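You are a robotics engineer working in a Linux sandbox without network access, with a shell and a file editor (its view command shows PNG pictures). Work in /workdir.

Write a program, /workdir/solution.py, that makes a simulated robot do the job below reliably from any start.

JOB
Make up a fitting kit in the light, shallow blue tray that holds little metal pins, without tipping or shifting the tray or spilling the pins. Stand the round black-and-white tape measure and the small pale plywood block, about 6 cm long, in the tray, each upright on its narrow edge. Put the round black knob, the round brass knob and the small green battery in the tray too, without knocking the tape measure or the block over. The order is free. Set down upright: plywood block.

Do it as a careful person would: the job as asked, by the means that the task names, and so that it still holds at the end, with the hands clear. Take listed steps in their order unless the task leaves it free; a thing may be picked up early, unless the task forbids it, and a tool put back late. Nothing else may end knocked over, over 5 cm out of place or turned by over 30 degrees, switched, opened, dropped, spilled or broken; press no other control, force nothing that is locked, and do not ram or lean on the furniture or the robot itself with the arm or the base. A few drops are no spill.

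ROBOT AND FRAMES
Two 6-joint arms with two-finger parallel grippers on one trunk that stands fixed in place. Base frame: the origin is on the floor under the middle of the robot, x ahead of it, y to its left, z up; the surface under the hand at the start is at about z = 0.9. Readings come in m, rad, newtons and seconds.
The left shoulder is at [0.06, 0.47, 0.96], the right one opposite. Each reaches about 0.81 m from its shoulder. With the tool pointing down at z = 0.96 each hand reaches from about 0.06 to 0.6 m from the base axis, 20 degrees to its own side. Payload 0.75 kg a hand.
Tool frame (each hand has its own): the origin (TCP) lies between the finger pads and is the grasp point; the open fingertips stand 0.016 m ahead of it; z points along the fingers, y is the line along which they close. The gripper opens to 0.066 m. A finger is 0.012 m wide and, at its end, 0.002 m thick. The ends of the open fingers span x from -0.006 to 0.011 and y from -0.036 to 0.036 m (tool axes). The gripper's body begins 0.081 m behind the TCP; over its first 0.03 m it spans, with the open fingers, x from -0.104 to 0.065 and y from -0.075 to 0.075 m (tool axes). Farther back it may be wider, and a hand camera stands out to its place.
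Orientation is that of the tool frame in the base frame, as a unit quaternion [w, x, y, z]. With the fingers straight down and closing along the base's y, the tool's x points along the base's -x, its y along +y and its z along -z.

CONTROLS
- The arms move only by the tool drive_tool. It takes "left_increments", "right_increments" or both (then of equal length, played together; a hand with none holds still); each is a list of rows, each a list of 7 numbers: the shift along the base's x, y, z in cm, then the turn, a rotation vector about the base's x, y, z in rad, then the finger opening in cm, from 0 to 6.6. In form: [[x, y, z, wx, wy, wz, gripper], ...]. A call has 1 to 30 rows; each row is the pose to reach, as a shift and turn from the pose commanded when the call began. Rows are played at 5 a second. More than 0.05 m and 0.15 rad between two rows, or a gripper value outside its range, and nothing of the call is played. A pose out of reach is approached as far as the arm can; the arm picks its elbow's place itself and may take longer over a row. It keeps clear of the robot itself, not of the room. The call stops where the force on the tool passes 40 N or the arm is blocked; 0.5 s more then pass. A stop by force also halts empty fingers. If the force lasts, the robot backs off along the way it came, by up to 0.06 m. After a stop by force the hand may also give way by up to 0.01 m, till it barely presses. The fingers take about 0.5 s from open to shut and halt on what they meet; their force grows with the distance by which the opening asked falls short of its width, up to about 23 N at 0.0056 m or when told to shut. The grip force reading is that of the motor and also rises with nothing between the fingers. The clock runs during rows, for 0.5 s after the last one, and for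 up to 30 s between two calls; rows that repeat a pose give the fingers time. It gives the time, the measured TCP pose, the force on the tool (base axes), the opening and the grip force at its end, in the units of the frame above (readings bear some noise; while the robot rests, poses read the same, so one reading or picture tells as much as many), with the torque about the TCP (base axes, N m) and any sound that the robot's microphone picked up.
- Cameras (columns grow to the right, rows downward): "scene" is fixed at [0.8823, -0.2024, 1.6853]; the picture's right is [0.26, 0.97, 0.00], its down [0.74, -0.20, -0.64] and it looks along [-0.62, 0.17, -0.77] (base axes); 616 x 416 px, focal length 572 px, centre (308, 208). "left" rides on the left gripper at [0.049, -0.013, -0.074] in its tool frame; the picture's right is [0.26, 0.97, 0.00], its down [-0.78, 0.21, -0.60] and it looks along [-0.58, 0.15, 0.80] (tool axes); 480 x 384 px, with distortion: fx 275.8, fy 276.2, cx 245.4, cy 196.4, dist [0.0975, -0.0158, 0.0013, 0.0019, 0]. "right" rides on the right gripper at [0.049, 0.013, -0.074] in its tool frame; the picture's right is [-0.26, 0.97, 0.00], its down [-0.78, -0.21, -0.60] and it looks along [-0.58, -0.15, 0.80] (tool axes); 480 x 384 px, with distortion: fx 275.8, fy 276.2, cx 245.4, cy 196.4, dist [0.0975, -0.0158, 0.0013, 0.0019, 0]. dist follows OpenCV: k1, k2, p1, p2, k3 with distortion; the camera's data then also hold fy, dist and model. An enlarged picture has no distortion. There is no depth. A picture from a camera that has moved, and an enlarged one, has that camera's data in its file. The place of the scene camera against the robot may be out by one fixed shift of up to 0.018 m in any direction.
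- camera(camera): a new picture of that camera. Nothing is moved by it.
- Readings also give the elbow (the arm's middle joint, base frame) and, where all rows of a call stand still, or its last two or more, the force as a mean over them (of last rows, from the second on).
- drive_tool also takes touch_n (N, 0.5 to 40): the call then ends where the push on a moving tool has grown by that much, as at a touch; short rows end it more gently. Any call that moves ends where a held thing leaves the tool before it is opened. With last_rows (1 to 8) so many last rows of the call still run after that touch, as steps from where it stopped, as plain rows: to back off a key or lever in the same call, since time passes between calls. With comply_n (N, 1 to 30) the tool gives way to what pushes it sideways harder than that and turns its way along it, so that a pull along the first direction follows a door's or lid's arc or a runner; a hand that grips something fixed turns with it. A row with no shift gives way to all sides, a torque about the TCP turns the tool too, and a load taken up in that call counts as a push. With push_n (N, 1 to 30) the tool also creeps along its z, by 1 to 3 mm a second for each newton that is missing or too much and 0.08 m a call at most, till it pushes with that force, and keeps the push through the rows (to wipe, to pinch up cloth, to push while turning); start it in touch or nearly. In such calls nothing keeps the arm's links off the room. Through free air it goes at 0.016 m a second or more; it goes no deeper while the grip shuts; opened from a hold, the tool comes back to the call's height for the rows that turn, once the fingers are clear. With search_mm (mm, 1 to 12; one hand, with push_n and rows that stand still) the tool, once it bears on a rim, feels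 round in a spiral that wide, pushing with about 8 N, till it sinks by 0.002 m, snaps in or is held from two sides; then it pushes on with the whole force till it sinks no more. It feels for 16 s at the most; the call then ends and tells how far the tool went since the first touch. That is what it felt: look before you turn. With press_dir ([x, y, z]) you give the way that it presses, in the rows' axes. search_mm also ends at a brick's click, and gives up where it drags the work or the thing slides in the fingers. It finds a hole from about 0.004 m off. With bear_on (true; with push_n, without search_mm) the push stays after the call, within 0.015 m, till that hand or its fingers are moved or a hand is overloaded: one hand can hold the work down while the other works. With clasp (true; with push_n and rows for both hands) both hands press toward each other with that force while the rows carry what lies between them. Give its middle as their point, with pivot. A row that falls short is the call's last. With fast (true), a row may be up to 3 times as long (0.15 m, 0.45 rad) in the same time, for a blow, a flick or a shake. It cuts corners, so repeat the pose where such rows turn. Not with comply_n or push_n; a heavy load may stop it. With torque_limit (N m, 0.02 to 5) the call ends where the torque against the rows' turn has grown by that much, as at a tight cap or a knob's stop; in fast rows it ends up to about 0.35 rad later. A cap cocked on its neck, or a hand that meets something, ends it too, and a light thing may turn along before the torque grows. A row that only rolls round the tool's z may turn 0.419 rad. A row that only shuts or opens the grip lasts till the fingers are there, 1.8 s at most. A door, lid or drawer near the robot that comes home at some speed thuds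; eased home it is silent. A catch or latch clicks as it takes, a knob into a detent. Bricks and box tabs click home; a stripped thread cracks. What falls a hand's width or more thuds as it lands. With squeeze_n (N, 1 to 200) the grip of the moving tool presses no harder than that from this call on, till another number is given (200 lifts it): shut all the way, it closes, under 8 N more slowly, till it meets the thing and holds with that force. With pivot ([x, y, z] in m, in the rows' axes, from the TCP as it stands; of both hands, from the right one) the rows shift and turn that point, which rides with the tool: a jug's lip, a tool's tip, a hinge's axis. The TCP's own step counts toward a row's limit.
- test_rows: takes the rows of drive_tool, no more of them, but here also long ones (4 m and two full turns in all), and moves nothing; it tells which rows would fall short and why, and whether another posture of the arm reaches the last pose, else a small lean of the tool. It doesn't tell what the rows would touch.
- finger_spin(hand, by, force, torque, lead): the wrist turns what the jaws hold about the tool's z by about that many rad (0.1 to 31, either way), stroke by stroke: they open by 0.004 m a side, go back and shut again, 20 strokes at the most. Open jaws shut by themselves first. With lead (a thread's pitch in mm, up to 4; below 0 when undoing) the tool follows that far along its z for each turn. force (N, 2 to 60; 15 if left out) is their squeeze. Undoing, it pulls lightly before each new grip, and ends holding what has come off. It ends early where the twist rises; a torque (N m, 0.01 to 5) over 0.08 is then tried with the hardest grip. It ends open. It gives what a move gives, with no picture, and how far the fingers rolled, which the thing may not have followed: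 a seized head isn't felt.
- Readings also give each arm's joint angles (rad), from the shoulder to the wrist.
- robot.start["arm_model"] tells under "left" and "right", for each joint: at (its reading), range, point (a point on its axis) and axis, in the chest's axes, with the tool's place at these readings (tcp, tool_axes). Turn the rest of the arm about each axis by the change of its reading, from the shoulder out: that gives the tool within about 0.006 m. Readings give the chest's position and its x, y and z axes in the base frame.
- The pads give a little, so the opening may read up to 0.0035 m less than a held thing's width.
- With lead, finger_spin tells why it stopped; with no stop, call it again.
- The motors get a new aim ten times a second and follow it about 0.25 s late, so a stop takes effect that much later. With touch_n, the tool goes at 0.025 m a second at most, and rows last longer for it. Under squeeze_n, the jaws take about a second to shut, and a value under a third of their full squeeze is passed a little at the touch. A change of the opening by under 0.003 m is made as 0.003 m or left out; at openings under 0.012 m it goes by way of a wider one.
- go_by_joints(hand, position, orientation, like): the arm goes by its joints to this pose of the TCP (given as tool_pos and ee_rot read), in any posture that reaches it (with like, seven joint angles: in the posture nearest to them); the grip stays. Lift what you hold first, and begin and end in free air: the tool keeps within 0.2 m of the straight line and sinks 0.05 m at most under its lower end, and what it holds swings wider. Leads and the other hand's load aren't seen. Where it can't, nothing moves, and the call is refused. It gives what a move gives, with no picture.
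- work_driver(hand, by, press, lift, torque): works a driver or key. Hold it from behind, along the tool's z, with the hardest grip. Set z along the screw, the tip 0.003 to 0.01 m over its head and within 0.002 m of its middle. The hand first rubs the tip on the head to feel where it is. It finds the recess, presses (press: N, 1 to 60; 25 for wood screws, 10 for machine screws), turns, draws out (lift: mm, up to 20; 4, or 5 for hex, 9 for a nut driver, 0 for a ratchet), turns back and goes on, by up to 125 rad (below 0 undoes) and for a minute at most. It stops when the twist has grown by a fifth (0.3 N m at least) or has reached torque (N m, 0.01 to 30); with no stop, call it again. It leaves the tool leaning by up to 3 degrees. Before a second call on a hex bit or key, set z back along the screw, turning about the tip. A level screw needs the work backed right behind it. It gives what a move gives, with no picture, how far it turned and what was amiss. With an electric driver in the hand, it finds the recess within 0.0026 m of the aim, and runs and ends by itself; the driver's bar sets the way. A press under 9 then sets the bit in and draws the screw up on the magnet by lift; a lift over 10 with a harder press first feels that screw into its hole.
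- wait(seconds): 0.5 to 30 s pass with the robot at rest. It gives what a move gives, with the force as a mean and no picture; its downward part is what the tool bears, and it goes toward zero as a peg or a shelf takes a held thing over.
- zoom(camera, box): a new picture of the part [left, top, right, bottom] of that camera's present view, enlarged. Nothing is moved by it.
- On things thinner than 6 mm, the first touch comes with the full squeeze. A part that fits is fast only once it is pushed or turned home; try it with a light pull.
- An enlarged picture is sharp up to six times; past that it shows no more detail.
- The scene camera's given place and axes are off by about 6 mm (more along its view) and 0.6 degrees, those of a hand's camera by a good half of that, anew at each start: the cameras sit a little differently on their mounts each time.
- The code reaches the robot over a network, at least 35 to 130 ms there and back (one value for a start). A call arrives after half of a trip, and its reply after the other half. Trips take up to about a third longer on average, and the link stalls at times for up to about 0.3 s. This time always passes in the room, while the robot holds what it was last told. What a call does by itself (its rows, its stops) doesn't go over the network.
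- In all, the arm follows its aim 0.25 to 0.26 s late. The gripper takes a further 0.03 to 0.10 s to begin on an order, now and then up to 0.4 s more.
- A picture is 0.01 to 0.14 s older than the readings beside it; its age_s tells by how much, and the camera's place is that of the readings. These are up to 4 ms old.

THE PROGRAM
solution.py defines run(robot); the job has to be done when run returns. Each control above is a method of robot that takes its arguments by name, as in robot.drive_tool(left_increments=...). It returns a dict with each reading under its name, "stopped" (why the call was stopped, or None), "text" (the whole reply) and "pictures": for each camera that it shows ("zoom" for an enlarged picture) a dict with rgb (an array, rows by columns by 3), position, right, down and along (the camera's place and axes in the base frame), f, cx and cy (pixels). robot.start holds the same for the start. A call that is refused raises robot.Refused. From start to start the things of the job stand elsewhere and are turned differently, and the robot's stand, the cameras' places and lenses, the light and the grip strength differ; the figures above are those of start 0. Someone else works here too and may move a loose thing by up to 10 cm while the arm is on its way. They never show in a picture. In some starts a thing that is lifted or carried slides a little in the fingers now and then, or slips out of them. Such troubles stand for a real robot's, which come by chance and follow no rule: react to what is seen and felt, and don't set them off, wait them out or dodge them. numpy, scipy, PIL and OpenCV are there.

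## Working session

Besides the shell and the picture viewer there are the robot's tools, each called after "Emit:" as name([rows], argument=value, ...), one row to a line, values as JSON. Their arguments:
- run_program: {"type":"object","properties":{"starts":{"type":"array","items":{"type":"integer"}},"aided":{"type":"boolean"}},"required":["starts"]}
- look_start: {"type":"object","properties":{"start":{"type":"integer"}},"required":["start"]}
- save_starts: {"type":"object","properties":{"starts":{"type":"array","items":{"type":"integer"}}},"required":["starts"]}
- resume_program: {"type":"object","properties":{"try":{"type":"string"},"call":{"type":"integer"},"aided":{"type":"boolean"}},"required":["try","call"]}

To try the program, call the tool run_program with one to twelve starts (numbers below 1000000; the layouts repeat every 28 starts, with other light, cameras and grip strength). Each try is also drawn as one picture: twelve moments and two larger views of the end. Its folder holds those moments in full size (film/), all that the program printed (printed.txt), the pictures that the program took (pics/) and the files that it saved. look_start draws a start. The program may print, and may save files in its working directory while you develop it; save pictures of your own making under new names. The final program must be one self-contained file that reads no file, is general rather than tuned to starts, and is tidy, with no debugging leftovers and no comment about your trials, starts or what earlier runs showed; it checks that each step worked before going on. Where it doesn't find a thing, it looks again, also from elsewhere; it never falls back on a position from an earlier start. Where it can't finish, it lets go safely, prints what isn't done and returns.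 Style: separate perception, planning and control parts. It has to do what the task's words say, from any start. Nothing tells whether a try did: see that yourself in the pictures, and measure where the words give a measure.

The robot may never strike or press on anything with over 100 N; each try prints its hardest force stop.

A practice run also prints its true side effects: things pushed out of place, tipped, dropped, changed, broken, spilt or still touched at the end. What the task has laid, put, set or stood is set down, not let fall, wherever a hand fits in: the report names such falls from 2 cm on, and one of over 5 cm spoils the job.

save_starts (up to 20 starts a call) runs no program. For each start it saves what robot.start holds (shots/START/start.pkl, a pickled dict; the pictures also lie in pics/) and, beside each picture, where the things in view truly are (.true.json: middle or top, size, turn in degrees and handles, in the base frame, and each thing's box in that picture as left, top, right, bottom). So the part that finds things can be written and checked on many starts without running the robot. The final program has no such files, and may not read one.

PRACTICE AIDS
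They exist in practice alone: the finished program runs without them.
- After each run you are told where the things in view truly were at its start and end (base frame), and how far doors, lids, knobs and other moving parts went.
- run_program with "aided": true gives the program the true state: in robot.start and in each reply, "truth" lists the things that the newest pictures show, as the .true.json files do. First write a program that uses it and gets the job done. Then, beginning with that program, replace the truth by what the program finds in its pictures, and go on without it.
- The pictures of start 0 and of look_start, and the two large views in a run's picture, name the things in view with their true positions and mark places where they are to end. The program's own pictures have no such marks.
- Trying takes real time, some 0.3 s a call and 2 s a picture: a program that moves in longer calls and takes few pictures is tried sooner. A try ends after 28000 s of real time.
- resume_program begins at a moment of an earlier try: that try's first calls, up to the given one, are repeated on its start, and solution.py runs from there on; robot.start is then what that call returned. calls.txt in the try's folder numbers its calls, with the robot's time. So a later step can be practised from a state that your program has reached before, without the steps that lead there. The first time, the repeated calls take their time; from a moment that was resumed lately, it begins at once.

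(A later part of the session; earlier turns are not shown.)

View /workdir/work/a.png

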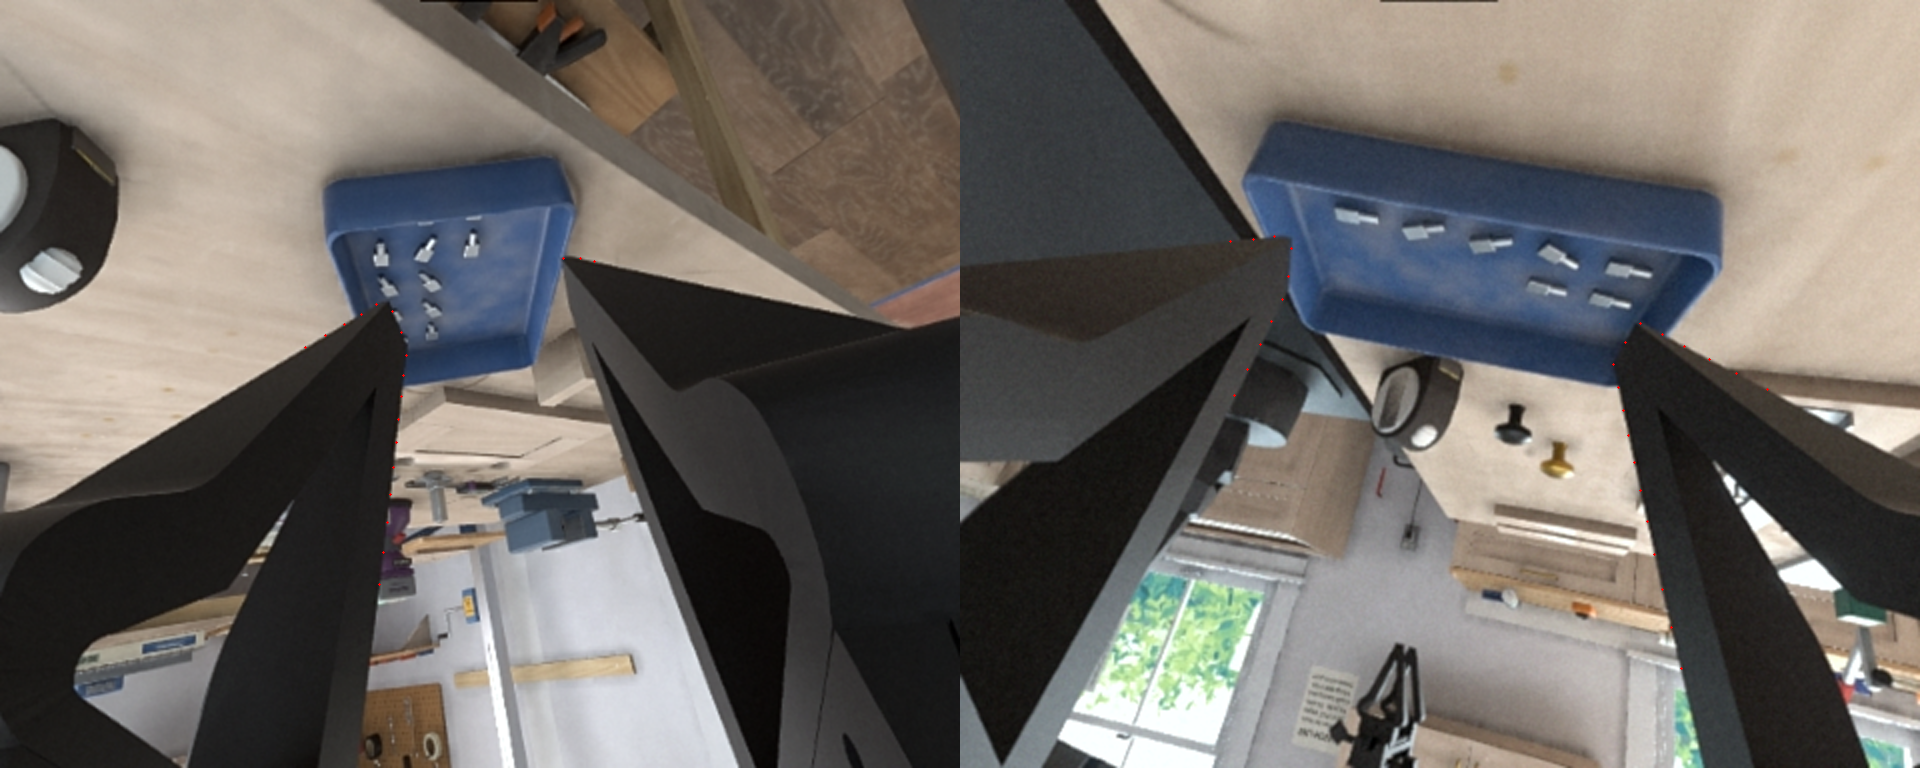

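```bash
cd /workdir; ls -la . src work runs | head -120
```

```text
.:
total 48
drwxr-xr-x  8 agent agent  4096 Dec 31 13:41 .
drwxr-xr-x 22 root  root   4096 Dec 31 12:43 ..
drwxr-xr-x  2 agent agent  4096 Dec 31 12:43 pics
drwxr-xr-x 12 agent agent  4096 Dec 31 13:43 runs
drwxr-xr-x 42 agent agent  4096 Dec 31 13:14 shots
-rw-r--r--  1 agent agent 12984 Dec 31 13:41 solution.py
drwxr-xr-x  2 agent agent  4096 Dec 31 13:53 src
drwxr-xr-x  3 agent agent  4096 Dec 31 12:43 start0
drwxr-xr-x  2 agent agent  4096 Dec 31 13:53 work

runs:
total 48
drwxr-xr-x 12 agent agent 4096 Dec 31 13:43 .
drwxr-xr-x  8 agent agent 4096 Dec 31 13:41 ..
drwxr-xr-x  4 agent agent 4096 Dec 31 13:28 003_start0
drwxr-xr-x  4 agent agent 4096 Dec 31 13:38 004_start0
drwxr-xr-x  4 agent agent 4096 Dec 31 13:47 005_start1
drwxr-xr-x  4 agent agent 4096 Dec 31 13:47 005_start14
drwxr-xr-x  4 agent agent 4096 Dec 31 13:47 005_start16
drwxr-xr-x  4 agent agent 4096 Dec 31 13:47 005_start2
drwxr-xr-x  4 agent agent 4096 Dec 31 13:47 005_start27
drwxr-xr-x  4 agent agent 4096 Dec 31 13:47 005_start3
drwxr-xr-x  4 agent agent 4096 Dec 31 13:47 005_start5
drwxr-xr-x  4 agent agent 4096 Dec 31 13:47 005_start6

src:
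total 40
drwxr-xr-x 2 agent agent  4096 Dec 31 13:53 .
drwxr-xr-x 8 agent agent  4096 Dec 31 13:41 ..
-rw-r--r-- 1 agent agent  7003 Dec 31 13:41 00_head.py
-rw-r--r-- 1 agent agent  6781 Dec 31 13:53 10_shapes.py
-rw-r--r-- 1 agent agent 12675 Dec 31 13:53 20_view.py

work:
total 62392
drwxr-xr-x 2 agent agent     4096 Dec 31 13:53 .
drwxr-xr-x 8 agent agent     4096 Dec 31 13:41 ..
-rw-r--r-- 1 agent agent  1680116 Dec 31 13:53 a.png
-rw-r--r-- 1 agent agent     2554 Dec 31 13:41 arm0.py
-rw-r--r-- 1 agent agent  4312239 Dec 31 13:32 b.png
-rw-r--r-- 1 agent agent  4228962 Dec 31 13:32 c.png
-rw-r--r-- 1 agent agent     1411 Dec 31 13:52 carve.py
-rw-r--r-- 1 agent agent     1441 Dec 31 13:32 common.py
-rw-r--r-- 1 agent agent     1507 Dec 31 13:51 ctl.py
-rw-r--r-- 1 agent agent     3037 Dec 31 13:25 ex1.py
-rw-r--r-- 1 agent agent     2033 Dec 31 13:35 ex2.py
-rw-r--r-- 1 agent agent     2649 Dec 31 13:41 ex3.py
-rw-r--r-- 1 agent agent     2301 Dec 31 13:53 fingerfit.py
-rw-r--r-- 1 agent agent 44280432 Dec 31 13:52 fingerviews.pkl
-rw-r--r-- 1 agent agent     1299 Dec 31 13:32 kin.py
-rw-r--r-- 1 agent agent     1041 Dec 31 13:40 lagfit.py
-rw-r--r-- 1 agent agent     1261 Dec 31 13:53 lib.py
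-rw-r--r-- 1 agent agent  3158633 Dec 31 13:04 m0.png
-rw-r--r-- 1 agent agent  3150782 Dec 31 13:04 m1.png
-rw-r--r-- 1 agent agent  2848958 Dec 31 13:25 m2.png
-rw-r--r-- 1 agent agent   146343 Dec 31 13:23 pins.png
-rw-r--r-- 1 agent agent     2951 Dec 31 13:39 pnp.py
-rw-r--r-- 1 agent agent      778 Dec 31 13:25 rec.py
-rw-r--r-- 1 agent agent     1427 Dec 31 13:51 sag.py
```

```bash
cd /workdir; cat src/00_head.py src/10_shapes.py
```

```text
"""Make up a fitting kit: five small things go into the blue pin tray.

Perception  fits the known outlines of the tray and of the things to the pictures, and solves for
            their places together with the errors of the cameras and of the arms' readings.
Planning    shares out the bare part of the tray's floor, and looks for grasps and paths that are
            within reach and clear of everything else.
Control     drives the soft joints through their friction, picks, carries and sets down, and
            checks every step.
"""
from dataclasses import dataclass, field

import cv2
import numpy as np
from scipy import ndimage
from scipy.spatial import ConvexHull
from scipy.spatial.transform import Rotation

MM = 1e-3
DEG = np.pi / 180
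UP = np.array([0.0, 0.0, 1.0])
HANDS = ("left", "right")
BENCH_Z = 0.9
FULL_OPENING = 66 * MM


# ======================================================================================
# Geometry. A pose is a 4 x 4 matrix; a twist is a shift followed by a rotation vector.
# ======================================================================================

def rotation(vector):
    return cv2.Rodrigues(np.asarray(vector, float))[0]


def rotation_vector(matrix):
    skew = 0.5 * np.array([matrix[2, 1] - matrix[1, 2], matrix[0, 2] - matrix[2, 0], matrix[1, 0] - matrix[0, 1]])
    sine, cosine = np.sqrt(skew @ skew), 0.5 * (np.trace(matrix) - 1)
    if cosine < -0.9:
        return Rotation.from_matrix(matrix).as_rotvec()
    return skew * (np.arctan2(sine, cosine) / sine if sine > 1e-9 else 1.0)


def turn_about(axis, angle):
    """Rotation matrices about coordinate axis 0, 1 or 2, for one angle or an array of them."""
    angle = np.asarray(angle, float)
    first, second = (axis + 1) % 3, (axis + 2) % 3
    matrix = np.zeros(angle.shape + (3, 3))
    matrix[..., axis, axis] = 1
    matrix[..., first, first] = matrix[..., second, second] = np.cos(angle)
    matrix[..., second, first] = np.sin(angle)
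    matrix[..., first, second] = -np.sin(angle)
    return matrix


def make_pose(position=(0, 0, 0), axes=np.eye(3)):
    position, axes = np.asarray(position, float), np.asarray(axes, float)
    pose = np.zeros(np.broadcast_shapes(position.shape[:-1], axes.shape[:-2]) + (4, 4))
    pose[..., :3, :3], pose[..., :3, 3], pose[..., 3, 3] = axes, position, 1
    return pose


def inverse(pose):
    axes = np.swapaxes(pose[..., :3, :3], -1, -2)
    return make_pose(-(axes @ pose[..., :3, 3:])[..., 0], axes)


def transform(pose, points):
    return points @ np.swapaxes(pose[..., :3, :3], -1, -2) + pose[..., None, :3, 3]


def shifted(pose, shift):
    return make_pose(pose[..., :3, 3] + shift, pose[..., :3, :3])


def twisted(pose, twist):
    """The pose shifted, and turned about its own origin, along the axes of its parent frame."""
    return make_pose(pose[:3, 3] + twist[:3], rotation(twist[3:6]) @ pose[:3, :3])


def twist_between(start, end):
    return np.concatenate([end[:3, 3] - start[:3, 3], rotation_vector(end[:3, :3] @ start[:3, :3].T)])


def cross_matrix(v):
    return np.array([[0, -v[2], v[1]], [v[2], 0, -v[0]], [-v[1], v[0], 0]])


def length(vectors):
    return np.linalg.norm(vectors, axis=-1)


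def wrapped(angle, period=2 * np.pi):
    return (angle + period / 2) % period - period / 2


def grid(*ranges):
    """All combinations of the given values, one to a row."""
    return np.stack(np.meshgrid(*ranges, indexing="ij"), -1).reshape(-1, len(ranges))


class Kinematics:
    """Closed-form kinematics of one arm: waist, shoulder, elbow and a spherical wrist."""

    MOVING = [0, 1, 3, 4, 5, 6]
    AXES = [2, 1, 1, 2, 1, 2]

    def __init__(self, start, hand):
        model = start["arm_model"][hand]
        at, points, axes, limits = (np.array(model[key])[self.MOVING] for key in ("at", "point", "axis", "range"))
        points = np.vstack([points, model["tcp"]]) + start["chest position"]
        for joint in range(6):
            back = rotation(-at[joint] * axes[joint] / length(axes[joint]))
            points[joint + 1:] = (points[joint + 1:] - points[joint]) @ back.T + points[joint]
            axes[joint + 1:] = axes[joint + 1:] @ back.T
        self.signs = np.sign(axes[np.arange(6), self.AXES])
        self.limits = np.sort(limits * self.signs[:, None], axis=1)
        self.shoulder = points[1]
        self.upper_arm = (points[2] - points[1]) * [1, 0, 1]
        self.forearm = length(points[4] - points[2])
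        self.hand = length(points[6] - points[4])
        self.straight = np.arctan2(self.upper_arm[0], self.upper_arm[2])

    def from_reading(self, angles):
        return np.array(angles)[self.MOVING] * self.signs

    def chain(self, joints):
        """The tool's pose, and a point on the axis and the axis of each joint."""
        frames = [np.eye(3)]
        for axis, angle in zip(self.AXES, joints):
            frames.append(frames[-1] @ turn_about(axis, angle))
        elbow = self.shoulder + frames[2] @ self.upper_arm
        wrist = elbow + frames[3][:, 2] * self.forearm
        points = np.array([self.shoulder, self.shoulder, elbow, wrist, wrist, wrist])
        axes = np.array([frame[:, axis] for frame, axis in zip(frames[1:], self.AXES)])
        return make_pose(wrist + frames[6][:, 2] * self.hand, frames[6]), points, axes

    def forward(self, joints):
        return self.chain(joints)[0]

    def solve(self, poses):
        """Elbow-up joint angles for one or many tool poses; out of reach, the elbow comes out straight."""
        wrist = poses[..., :3, 3] - poses[..., :3, 2] * self.hand - self.shoulder
        upper = length(self.upper_arm)
        cosine = (length(wrist) ** 2 - upper ** 2 - self.forearm ** 2) / (2 * upper * self.forearm)
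        bend = np.arccos(np.clip(cosine, -1, 1))
        waist = np.arctan2(wrist[..., 1], wrist[..., 0])
        shoulder = (np.arctan2(length(wrist[..., :2]), wrist[..., 2]) - self.straight
                    - np.arctan2(self.forearm * np.sin(bend), upper + self.forearm * np.cos(bend)))
        elbow = bend + self.straight
        rest = turn_about(1, -shoulder - elbow) @ turn_about(2, -waist) @ poses[..., :3, :3]
        return np.stack([waist, shoulder, elbow, np.arctan2(rest[..., 1, 2], rest[..., 0, 2]),
                         np.arccos(np.clip(rest[..., 2, 2], -1, 1)), np.arctan2(rest[..., 2, 1], -rest[..., 2, 0])], -1)

    def slack(self, poses):
        """How far (rad) the poses are from joint limits and singular postures; below 0 they won't do."""
        joints = self.solve(poses)
        low = np.maximum(self.limits[:, 0] + 0.08, [-1.6, -1.2, self.straight + 0.22, -1.7, 0.3, -np.pi])
        high = np.minimum(self.limits[:, 1] - 0.08, [1.6, 1.2, 2.7, 1.7, np.pi, np.pi])
        return np.minimum(joints - low, high - joints).min(-1)


def tool_axes(heading, lean):
    """Tool axes with the fingers down, leaning by `lean` toward `heading`; the camera looks that way."""
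    return turn_about(2, heading) @ turn_about(1, np.pi - np.asarray(lean))


# ======================================================================================
# Shapes. Each has its origin in the middle of its foot and its longest side along x.
# ======================================================================================

class Part:
    """A convex piece of a shape, of one colour."""

    def __init__(self, corners_mm, colour, creases_mm=None):
        self.corners = np.asarray(corners_mm, float) * MM
        self.planes = np.unique(ConvexHull(self.corners).equations.round(6), axis=0)
        self.colour = colour
        self.creases = None if creases_mm is None else np.asarray(creases_mm, float) * MM

    def entry(self, eye, points, grow=0.0):
        """Where the rays from the eye enter the part: 1 is at their points, infinity a miss."""
        height = self.planes[:, :3] @ eye + self.planes[:, 3] - grow
        slope = (points - eye) @ self.planes[:, :3].T
        crossing = -height / np.where(np.abs(slope) < 1e-12, 1e-12, slope)
        enter = np.where(slope <= -1e-12, crossing, 0).max(1)
        leave = np.where(slope > -1e-12, crossing, np.inf).min(1)
        return np.where(enter < leave, enter, np.inf)

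    def edges(self, eye):
        """Start and end of the edges to look for: the creases, or else the silhouette, clockwise."""
        if self.creases is not None:
            return self.creases[:, 0], self.creases[:, 1]
        ahead = -self.planes[np.argmax(self.planes[:, :3] @ eye + self.planes[:, 3]), :3]
        right = np.cross(ahead, np.eye(3)[np.argmin(np.abs(ahead))])
        seen = (self.corners - eye) @ np.array([right, np.cross(ahead, right), ahead]).T
        flat = (seen[:, :2] / np.maximum(seen[:, 2:], 1e-4)).astype(np.float32)
        ring = self.corners[cv2.convexHull(flat, returnPoints=False)[:, 0]]
        return ring, np.roll(ring, -1, axis=0)


class Shape:
    """A rigid thing made of convex parts."""

    def __init__(self, parts):
        self.parts = parts
        self.corners = np.vstack([part.corners for part in parts])
        self.low, self.high = self.corners.min(0), self.corners.max(0)
        self.middle = (self.low + self.high) / 2
        self.radius = length(self.corners - self.middle).max()

    def entry(self, eye, points, grow=0.0):
        result = np.full(len(points), np.inf)
        rays = (points - eye) / length(points - eye)[:, None]
        near = length(np.cross(rays, self.middle - eye)) < self.radius + 2 * abs(grow)
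        if near.any():
            result[near] = np.min([part.entry(eye, points[near], grow) for part in self.parts], axis=0)
        return result

    def outline(self, eye, spacing):
        """Points, tangents and colours along the edges that show from the eye (in the shape's frame)."""
        pieces = []
        for part in self.parts:
            if part.colour is None:
                continue
            starts, ends = part.edges(eye)
            lengths = length(ends - starts)
            marks = np.concatenate([[0], np.cumsum(lengths)])
            along = np.arange(spacing / 2, marks[-1], spacing)
            edge = np.searchsorted(marks, along) - 1
            tangents = (ends - starts)[edge] / lengths[edge, None]
            points = starts[edge] + tangents * (along - marks[edge])[:, None]
            shows = part.entry(eye, points, -0.05 * MM) > 0.999
            for other in self.parts:
                if other is not part:
                    entry = other.entry(eye, points, -0.2 * MM)
                    shows &= np.isinf(entry) if other.colour in (part.colour, None) else entry > 1
                    if part.colour == "white" and other.colour == "black":
                        shows &= np.isfinite(entry)
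            pieces.append((points[shows], tangents[shows], np.full(shows.sum(), part.colour)))
        return [np.concatenate(column) for column in zip(*pieces)]


def rounded_rectangle(half_x, half_y, radius, z, steps=4):
    angles = (np.arange(4)[:, None] + np.linspace(0, 1, steps)).ravel() * np.pi / 2
    quadrants = np.repeat([[1, 1], [-1, 1], [-1, -1], [1, -1]], steps, axis=0)
    flat = quadrants * [half_x - radius, half_y - radius] + radius * np.c_[np.cos(angles), np.sin(angles)]
    return np.c_[flat, np.full(len(flat), z)]


def lathed(profile, steps=24):
    angles = np.arange(steps) * 2 * np.pi / steps
    return np.vstack([np.c_[r * np.cos(angles), r * np.sin(angles), np.full(steps, z)] for r, z in profile])


def tray_shape(p=(100, 65, 9.5, 34.5, 99.5, 64.5, 0.5)):
    return Shape([Part(np.vstack([rounded_rectangle(p[0], p[1], p[2], p[3]), rounded_rectangle(p[4], p[5], p[2], p[6])]), "blue")])


def block_shape():
    corners = grid([-30, 30], [-9, 9], [0, 50])
    creases = [(a, b) for a in corners for b in corners if (a != b).sum() == 1 and (a <= b).all()]
    return Shape([Part(corners, "wood", creases)])


def battery_shape(p=(24, 13, 3, 2, 2, 15, 17)):
    return Shape([Part(np.vstack([rounded_rectangle(p[0] - inset, p[1] - inset, p[2] - inset * .5, z, 3)
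                                  for inset, z in ((p[3], 0), (0, p[4]), (0, p[5]), (p[3], p[6]))]), "green")])


def knob_shape(colour, p=(16, 20, 26, 11, 30, 32, 7.5, 6, 8, 6.5, 2)):
    return Shape([Part(lathed([(7, 16), (p[0], p[1]), (p[0], p[2]), (p[3], p[4]), (2, p[5])]), colour),
                  Part(lathed([(p[6], 0), (p[6], p[10]), (p[7], p[8])], 12), colour),
                  Part(lathed([(p[7], p[8] - 1), (p[9], 17)], 12), colour)])


def tape_shape(p=(33, 33.5, 11, 13.5, 2.5, 33, -31, 24.5, 15.5, 33.5, 0, 0, 19, 62, 14)):
    arc = np.linspace(-10, 190, 21) * DEG
    case = [[x, side * y, z]
            for inset, y in ((0, p[2]), (p[4], p[3])) for side in (-1, 1)
            for x, z in [*zip(p[10] + (p[0] - inset) * np.cos(arc), p[1] + (p[0] - inset) * np.sin(arc)),
                         (p[5] - inset, inset), (p[6] + inset, inset)]]
    discs = [lathed([(p[7], side * 12), (p[7], side * p[14]), (p[7] - 1, side * p[8])])[:, [0, 2, 1]] + [p[11], 0, p[9]] for side in (-1, 1)]
    button = lathed([(7.5, -2), (7, 1.5), (4, 3.5)], 10) @ turn_about(1, 35 * DEG).T + [p[12], 0, p[13]]
    return Shape([Part(case, "black"), *(Part(disc, "white") for disc in discs), Part(button, None)])


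def finger_shape(side, p=(-0.5, 7, 16, 1, -12, 22, 20, 0, 0, 20)):
    """One finger, in the tool's frame with the gripper shut."""
    blade = np.array([[p[0], p[7], p[2]], [p[1], p[7], p[2]], [p[0], p[3], p[2]], [p[1], p[3], p[2]],
                      [p[4], p[8], -45], [p[5], p[8], -45], [p[4], p[9], -45], [p[5], p[6], -45]])
    knuckle = np.array([[x, y, z] for y in (-3, 24) for x, z in ((17, -21), (28, -30), (32, -45), (30, -80), (-17, -80), (-13, -45))])
    return Shape([Part(blade * [1, side, 1], "black"), Part(knuckle * [1, side, 1], None)])
```

```bash
cd /workdir; cat src/20_view.py; cat work/common.py work/lib.py work/rec.py
```

```text
# ======================================================================================
# Perception, part 1: finding a shape in one picture.
# Colours are reckoned as multiples of the bench's colour, which takes out light and cast.
# ======================================================================================

# Per colour: the mix of red, green and blue that drops on leaving it, and the least drop that counts.
EDGE_CUES = {
    "blue": ((-1, 0, 1), 0.06),
    "green": ((-0.5, 1, -0.5), 0.05),
    "brass": ((1, 0, -1), 0.07),
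    "black": ((-0.15, -0.25, -0.6), 0.06),
    "white": ((0.15, 0.25, 0.6), 0.12),
    "wood": (None, 0.014),
}


def has_colour(pixels, colour):
    red, green, blue = np.moveaxis(pixels, -1, 0)
    if colour == "blue":
        return (blue > 1.6 * red) & (blue > 1.2 * green) & (blue - red > 0.14)
    if colour == "green":
        return (green > 1.3 * red) & (green > 1.15 * blue) & (green > 0.15)
    if colour == "brass":
        return (blue < 0.68 * green) & (green > 0.6 * red) & (red > 0.85 * green) & (red > 0.3)
    if colour == "black":
        return (pixels.max(-1) < 0.6) & (blue - red < 0.16) & (blue > 0.9 * red - 0.01) & (green < 1.15 * blue + 0.02)
    return (red > 0.3) & (blue > 0.68 * red) & (blue < 1.3 * red) & (green > 0.8 * red) & (green < 1.2 * red)


class View:
    """A picture with its lens, and the best estimate of where it was taken from."""

    def __init__(self, picture, pose, bench_colour):
        self.image = picture["rgb"].astype(np.float32) / np.float32(bench_colour)
        self.size = np.array(self.image.shape[1::-1])
        self.focal = np.array([picture["f"], picture.get("fy", picture["f"])])
        self.centre = np.array([picture["cx"], picture["cy"]]) - 0.5
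        self.distortion = np.array(picture.get("dist", np.zeros(5)), float)
        self.pose = pose
        self.fixtures = []
        self._edge_maps = {}

    @property
    def eye(self):
        return self.pose[:3, 3]

    def project(self, points):
        local = (points - self.eye) @ self.pose[:3, :3]
        x, y = np.moveaxis(local[..., :2] / np.maximum(local[..., 2:], 1e-4), -1, 0)
        k1, k2, p1, p2, _ = self.distortion
        a, b = np.clip(x, -1.2, 1.2), np.clip(y, -1.2, 1.2)
        square = a * a + b * b
        gain = 1 + square * (k1 + k2 * square)
        return self.centre + self.focal * np.stack([x * gain + 2 * p1 * a * b + p2 * (square + 2 * a * a),
                                                    y * gain + 2 * p2 * a * b + p1 * (square + 2 * b * b)], -1)

    def on_level(self, pixels, z):
        """The points at height z that show at these pixels; those above the horizon come out far away."""
        flat = ((pixels - self.centre) / self.focal).reshape(-1, 1, 2)
        flat = cv2.undistortPoints(flat, np.eye(3), self.distortion)[:, 0]
        rays = np.c_[flat, np.ones(len(flat))] @ self.pose[:3, :3].T
        return self.eye + rays * ((z - self.eye[2]) / np.minimum(rays[:, 2:], -1e-3))

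    def frames(self, pixels, border=3):
        return ((pixels >= border) & (pixels <= self.size - 1 - border)).all(-1)

    def pixels_per_metre(self, point):
        return self.focal[0] / max((point - self.eye) @ self.pose[:3, 2], 0.03)

    def sample(self, pixels):
        table = np.float32(pixels).reshape(len(pixels), -1, 2)
        colours = cv2.remap(self.image, table, None, cv2.INTER_LINEAR, borderMode=cv2.BORDER_REPLICATE)
        return colours.reshape(pixels.shape[:-1] + (3,))

    def shows(self, points, others):
        """Which points are in the picture, with no finger or other (shape, pose) in front of them."""
        shows = self.frames(self.project(points))
        for shape, pose in [*self.fixtures, *others]:
            local = transform(inverse(pose), np.vstack([self.eye, points]))
            shows &= shape.entry(local[0], local[1:], 1.5 * MM) > 1
        return shows

    def outline(self, shape, pose, others=(), samples=130):
        eye = transform(inverse(pose), self.eye[None])[0]
        spacing = 2 * np.pi * shape.radius / samples
        points, tangents, colours = shape.outline(eye, spacing)
        points, tangents = transform(pose, points), tangents @ pose[:3, :3].T
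        shows = self.shows(points, others)
        points, tangents, colours = points[shows], tangents[shows], colours[shows]
        pixels = self.project(points)
        steps = (self.project(points + 0.01 * spacing * tangents) - pixels) * 100
        extents = np.maximum(length(steps), 1e-6)
        return Outline(points, pixels, steps[:, ::-1] * [1, -1] / extents[:, None], extents, colours,
                       shows.mean() if len(shows) else 0.0)

    def edge_offsets(self, outline, reach):
        """How far (pixels, along its normal) the likeliest edge is from each point, and whether there is one."""
        across = np.arange(-reach - 3, reach + 4)
        drops = np.zeros((len(outline.pixels), len(across)))
        for colour in np.unique(outline.colours):
            mix, least = EDGE_CUES[colour]
            chosen = outline.colours == colour
            normals = outline.normals[chosen, None, None]
            along = np.arange(-5, 6) if mix is None else np.arange(-1, 2)
            profiles = self.sample(outline.pixels[chosen, None, None] + normals * across[:, None, None]
                                   + normals[..., ::-1] * [1, -1] * along[:, None]).mean(2)
            change = ndimage.correlate1d(profiles, [0.3, 0.7, 0, -0.7, -0.3], axis=1)
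            drops[chosen] = (wood_contrast(change) if mix is None else change @ mix) / least
        before, here, after = drops[:, 2:-4], drops[:, 3:-3], drops[:, 4:-2]
        merit = np.minimum(here, 4 + 0.1 * here) * np.exp(-(across[3:-3] / reach) ** 2)
        merit *= (here >= before) & (here > after) & (here > 1)
        best = np.arange(len(merit)), merit.argmax(1)
        bend = np.minimum(before[best] - 2 * here[best] + after[best], -1e-6)
        return across[3:-3][best[1]] + np.clip((before[best] - after[best]) / (2 * bend), -1, 1), merit[best] > 0

    def edge_maps(self, colour, shrink):
        """For 16 directions of the outward normal, how much each pixel of the shrunk picture looks like an edge."""
        if (colour, shrink) not in self._edge_maps:
            mix, least = EDGE_CUES[colour]
            small = cv2.resize(self.image, None, fx=1 / shrink, fy=1 / shrink, interpolation=cv2.INTER_AREA)
            channel = small if mix is None else small @ np.float32(mix)
            y, x = np.mgrid[-6:7, -6:7]
            maps = []
            for angle in np.arange(8) * np.pi / 8:
                across, along = x * np.cos(angle) + y * np.sin(angle), y * np.cos(angle) - x * np.sin(angle)
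                kernel = -across * np.exp(-across ** 2 / 1.3 - along ** 2 / (18 if mix is None else 3))
                change = cv2.filter2D(channel, -1, kernel / kernel[kernel > 0].sum())
                maps.append(wood_contrast(change - cv2.blur(change, (9, 9))) if mix is None else change)
            maps = np.array(maps + [m if mix is None else -m for m in maps]) / least
            maps = np.clip(maps / 2 - 0.2, 0, 1) * (maps > 0.8 * maps.max(0))
            self._edge_maps[colour, shrink] = np.array([(cv2.dilate(m, None) + cv2.blur(m, (3, 3))) / 2 for m in maps])
        return self._edge_maps[colour, shrink]

    def colour_share(self, shape, pose, others):
        """The share of the shape's main part that shows in its own colour."""
        main = shape.parts[0]
        middle = main.corners.mean(0)
        points = np.vstack([middle + (main.corners - middle) * scale for scale in (0.5, 0.7, 0.88)])
        eye = transform(inverse(pose), self.eye[None])[0]
        for part in shape.parts[1:]:
            if part.colour != main.colour:
                points = points[part.entry(eye, points) > 1]
        points = transform(pose, points)
        points = points[self.shows(points, others)]
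        return has_colour(self.sample(self.project(points)), main.colour).mean() if len(points) else 0.0


def wood_contrast(change):
    """The size of a step in colour whose direction isn't known."""
    return np.hypot(change.mean(-1), 0.7 * (change[..., 0] - change[..., 2]))


@dataclass
class Outline:
    points: np.ndarray
    pixels: np.ndarray
    normals: np.ndarray
    extents: np.ndarray
    colours: np.ndarray
    share_in_view: float


@dataclass
class Match:
    """A shape's pose as one picture has it, and what that picture tells about twists of this pose."""
    pose: np.ndarray
    information: np.ndarray
    support: float
    colour_share: float
    share_in_view: float

    @property
    def quality(self):
        return self.support * min(1.0, self.colour_share / 0.7) * min(1.0, 0.7 + self.share_in_view / 2)


def fit_shape(view, shape, guess, spread, others=(), reach=4 * MM):
    """Slide the shape's outline onto the picture's edges; `spread` is how far off the guess's twist may be."""
    pose, swell = guess, 0.0
    scale = view.pixels_per_metre(transform(guess, shape.middle[None])[0])
    tolerance = max(1.0, 0.5 * MM * scale)
    prior = np.diag(1 / np.append(spread, 0.25 * tolerance) ** 2)
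    for share in (1, 0.6, 0.35, 0.2, 0):
        outline = view.outline(shape, pose, others)
        if len(outline.points) < 12:
            return Match(guess, np.zeros((6, 6)), 0.0, 0.0, 0.0)
        window = int(np.clip(share * reach * scale, 2 * tolerance + 0.5, 30))
        offsets, found = view.edge_offsets(outline, window)
        by_shift = np.stack([((view.project(outline.points + 1e-5 * axis) - outline.pixels) * outline.normals).sum(1)
                             for axis in np.eye(3)], 1) / 1e-5
        slopes = np.c_[by_shift, np.cross(outline.points - pose[:3, 3], by_shift), np.ones(len(offsets))]
        worth = np.minimum(outline.extents / (8 * tolerance), 1) * found / (0.3 * tolerance) ** 2
        gone, step = np.append(twist_between(guess, pose), swell), np.zeros(7)
        for width in np.geomspace(window, max(0.7 * tolerance, window / 5), 5):
            weights = worth / (1 + ((offsets - swell - slopes @ step) / width) ** 2) ** 2
            normal = slopes.T @ (slopes * weights[:, None])
            step = np.linalg.solve(normal + prior, slopes.T @ (weights * (offsets - swell)) - prior @ gone)
        close = found & (np.abs(offsets - slopes[:, :6] @ step[:6]) < 1.2 * tolerance)
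        pose, swell = twisted(pose, step), swell + step[6]
    information = normal[:6, :6] - np.outer(normal[6, :6], normal[6, :6]) / (normal[6, 6] + prior[6, 6])
    return Match(pose, information, np.average(close, weights=outline.extents),
                 view.colour_share(shape, pose, others), outline.share_in_view)


def scan_for_shape(view, shape, poses, within):
    """Slide the outlines of the poses, all at one spot, over the picture, as far as `within` metres on
    their level. Gives the best (score, pose) for each."""
    middle = transform(poses[0], shape.middle[None])[0]
    shrink = max(1, round(shape.radius * view.pixels_per_metre(middle) / 24))
    around = view.project(middle + within * np.c_[grid([-1, 1], [-1, 1]), np.zeros(4)])
    low, high = np.maximum(around.min(0), 0) // shrink, np.minimum(around.max(0), view.size - 1) // shrink
    if (high <= low).any():
        return []
    low, (width, height) = low.astype(int), (high - low + 1).astype(int)
    places = view.on_level((grid(np.arange(height), np.arange(width))[:, ::-1] + low + 0.5) * shrink - 0.5, middle[2])
    allowed = np.abs(places - middle).max(1) <= within
    colour, margin = shape.parts[0].colour, 80
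    maps = np.pad(view.edge_maps(colour, shrink), ((0, 0), (margin, margin + 1), (margin, margin + 1)))
    results = []
    for pose in poses:
        eye = transform(inverse(pose), view.eye[None])[0]
        points, tangents, colours = shape.outline(eye, shape.radius / 9)
        points, tangents = transform(pose, points[colours == colour]), tangents[colours == colour] @ pose[:3, :3].T
        pixels = view.project(points)
        steps = view.project(points + 1e-4 * tangents) - pixels
        directions = np.round(np.arctan2(-steps[:, 0], steps[:, 1]) * 8 / np.pi).astype(int) % 16
        corners = np.clip(np.round((pixels - view.project(middle)) / shrink), -margin, margin).astype(int) + low + margin
        weights = length(steps) / length(steps).sum()
        scores = sum(weight * maps[direction, y:y + height, x:x + width]
                     for weight, direction, (x, y) in zip(np.float32(weights), directions, corners)).ravel() * allowed
        results.append((scores.max(), shifted(pose, places[scores.argmax()] - middle)))
    return results
import json,pickle,numpy as np,os
def truth(s):
    out=[]
    for c in ('scene','left','right'):
        for t in json.load(open(f'/workdir/shots/{s}/pics/000_{c}.true.json'))['things']:
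            key=(t['name'],tuple(t.get('centre',t.get('top'))),'top' in t)
            if key not in [k for k,_ in out]: out.append((key,t))
    return [t for _,t in out]
def start(s): return pickle.load(open(f'/workdir/shots/{s}/start.pkl','rb'))
def allstarts(): return sorted(int(x) for x in os.listdir('/workdir/shots'))
import cv2,glob
def load(run):
    if not os.path.isdir(run): run=sorted(glob.glob(f'/workdir/runs/{run}*'))[-1]
    f=open(run+'/log.pkl','rb'); L=[]
    while True:
        try: n,k,o=pickle.load(f)
        except Exception: break
        for c,p in o.get('pictures',{}).items(): p['rgb']=cv2.imdecode(p.pop('png'),1)
        L.append((n,k,o))
    return L
def sheet(ims,cols,fn,labels=None,scale=1):
    h=max(i.shape[0] for i in ims);w=max(i.shape[1] for i in ims)
    W=np.zeros((h*((len(ims)+cols-1)//cols),w*cols,3),np.uint8)
    for n,i in enumerate(ims):
        if i.ndim==2: i=np.dstack([i]*3)
        i=np.ascontiguousarray(i).copy()
        if labels: cv2.putText(i,str(labels[n]),(3,14),0,.5,(255,255,0),1)
        W[n//cols*h:n//cols*h+i.shape[0],n%cols*w:n%cols*w+i.shape[1]]=i
    if scale!=1: W=cv2.resize(W,None,fx=scale,fy=scale,interpolation=cv2.INTER_AREA)
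    cv2.imwrite('/workdir/work/'+fn,W[...,::-1])
import glob as _g
for _f in sorted(_g.glob('/workdir/src/*.py')): exec(compile(open(_f).read(),_f,'exec'))
from common import load,sheet,start,truth,allstarts
import pickle,glob,time,sys,os
np.set_printoptions(linewidth=220,suppress=True,precision=1)
def given(p): return make_pose(p['position'],Rotation.from_matrix(np.c_[p['right'],p['down'],p['along']]).as_matrix())
def toolpose(o,h): w,x,y,z=o[h+'_ee_rot']; return make_pose(o[h+'_tool_pos'],Rotation.from_quat([x,y,z,w]).as_matrix())
NAMES={'hardware tray':'tray','tape measure':'tape measure','black knob':'black knob','cabinet knob':'brass knob','plywood sample':'plywood block','fresh battery':'battery'}
def tpose(t): return make_pose([*t['centre'][:2],t['foot_top_z'][0]],turn_about(2,(t['yaw']+(90 if t['name']=='plywood sample' else 0))*DEG))
def truths(o): return {NAMES[t['name']]:tpose(t) for t in o.get('truth',[]) if t['name'] in NAMES and 'centre' in t}
def draw(view,items,k=1):
    im=np.clip(view.image*[190,178,165],0,255).astype(np.uint8)
    if k!=1: im=cv2.resize(im,None,fx=k,fy=k,interpolation=cv2.INTER_CUBIC)
    for sh,P,c in items:
        for u in view.outline(sh,P,samples=90).pixels: cv2.circle(im,tuple(((u+.5)*k-.5).round().astype(int)),0 if k==1 else 1,c,-1)
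    return im

# ---- dev recorder ----
import pickle as _pk, time as _tm
class _Rec:
    def __init__(s, r):
        s._r=r; s.start=r.start; s.Refused=r.Refused; s._f=open('log.pkl','wb'); s._n=0
        s._put('start',{},r.start)
    def _put(s,n,k,o):
        o=dict(o)
        if 'pictures' in o:
            import cv2
            P={}
            for c,p in dict(o['pictures']).items():
                p=dict(p); p['png']=cv2.imencode('.png',p.pop('rgb'))[1]; P[c]=p
            o['pictures']=P
        _pk.dump((n,k,o),s._f); s._f.flush(); s._n+=1
    def note(s,tag,**k): s._put('note',dict(tag=tag,**k),{})
    def __getattr__(s,n):
        f=getattr(s._r,n)
        def g(**k):
            t=_tm.time(); o=f(**k); s._put(n,dict(k,_real=_tm.time()-t),o); return o
        return g
```

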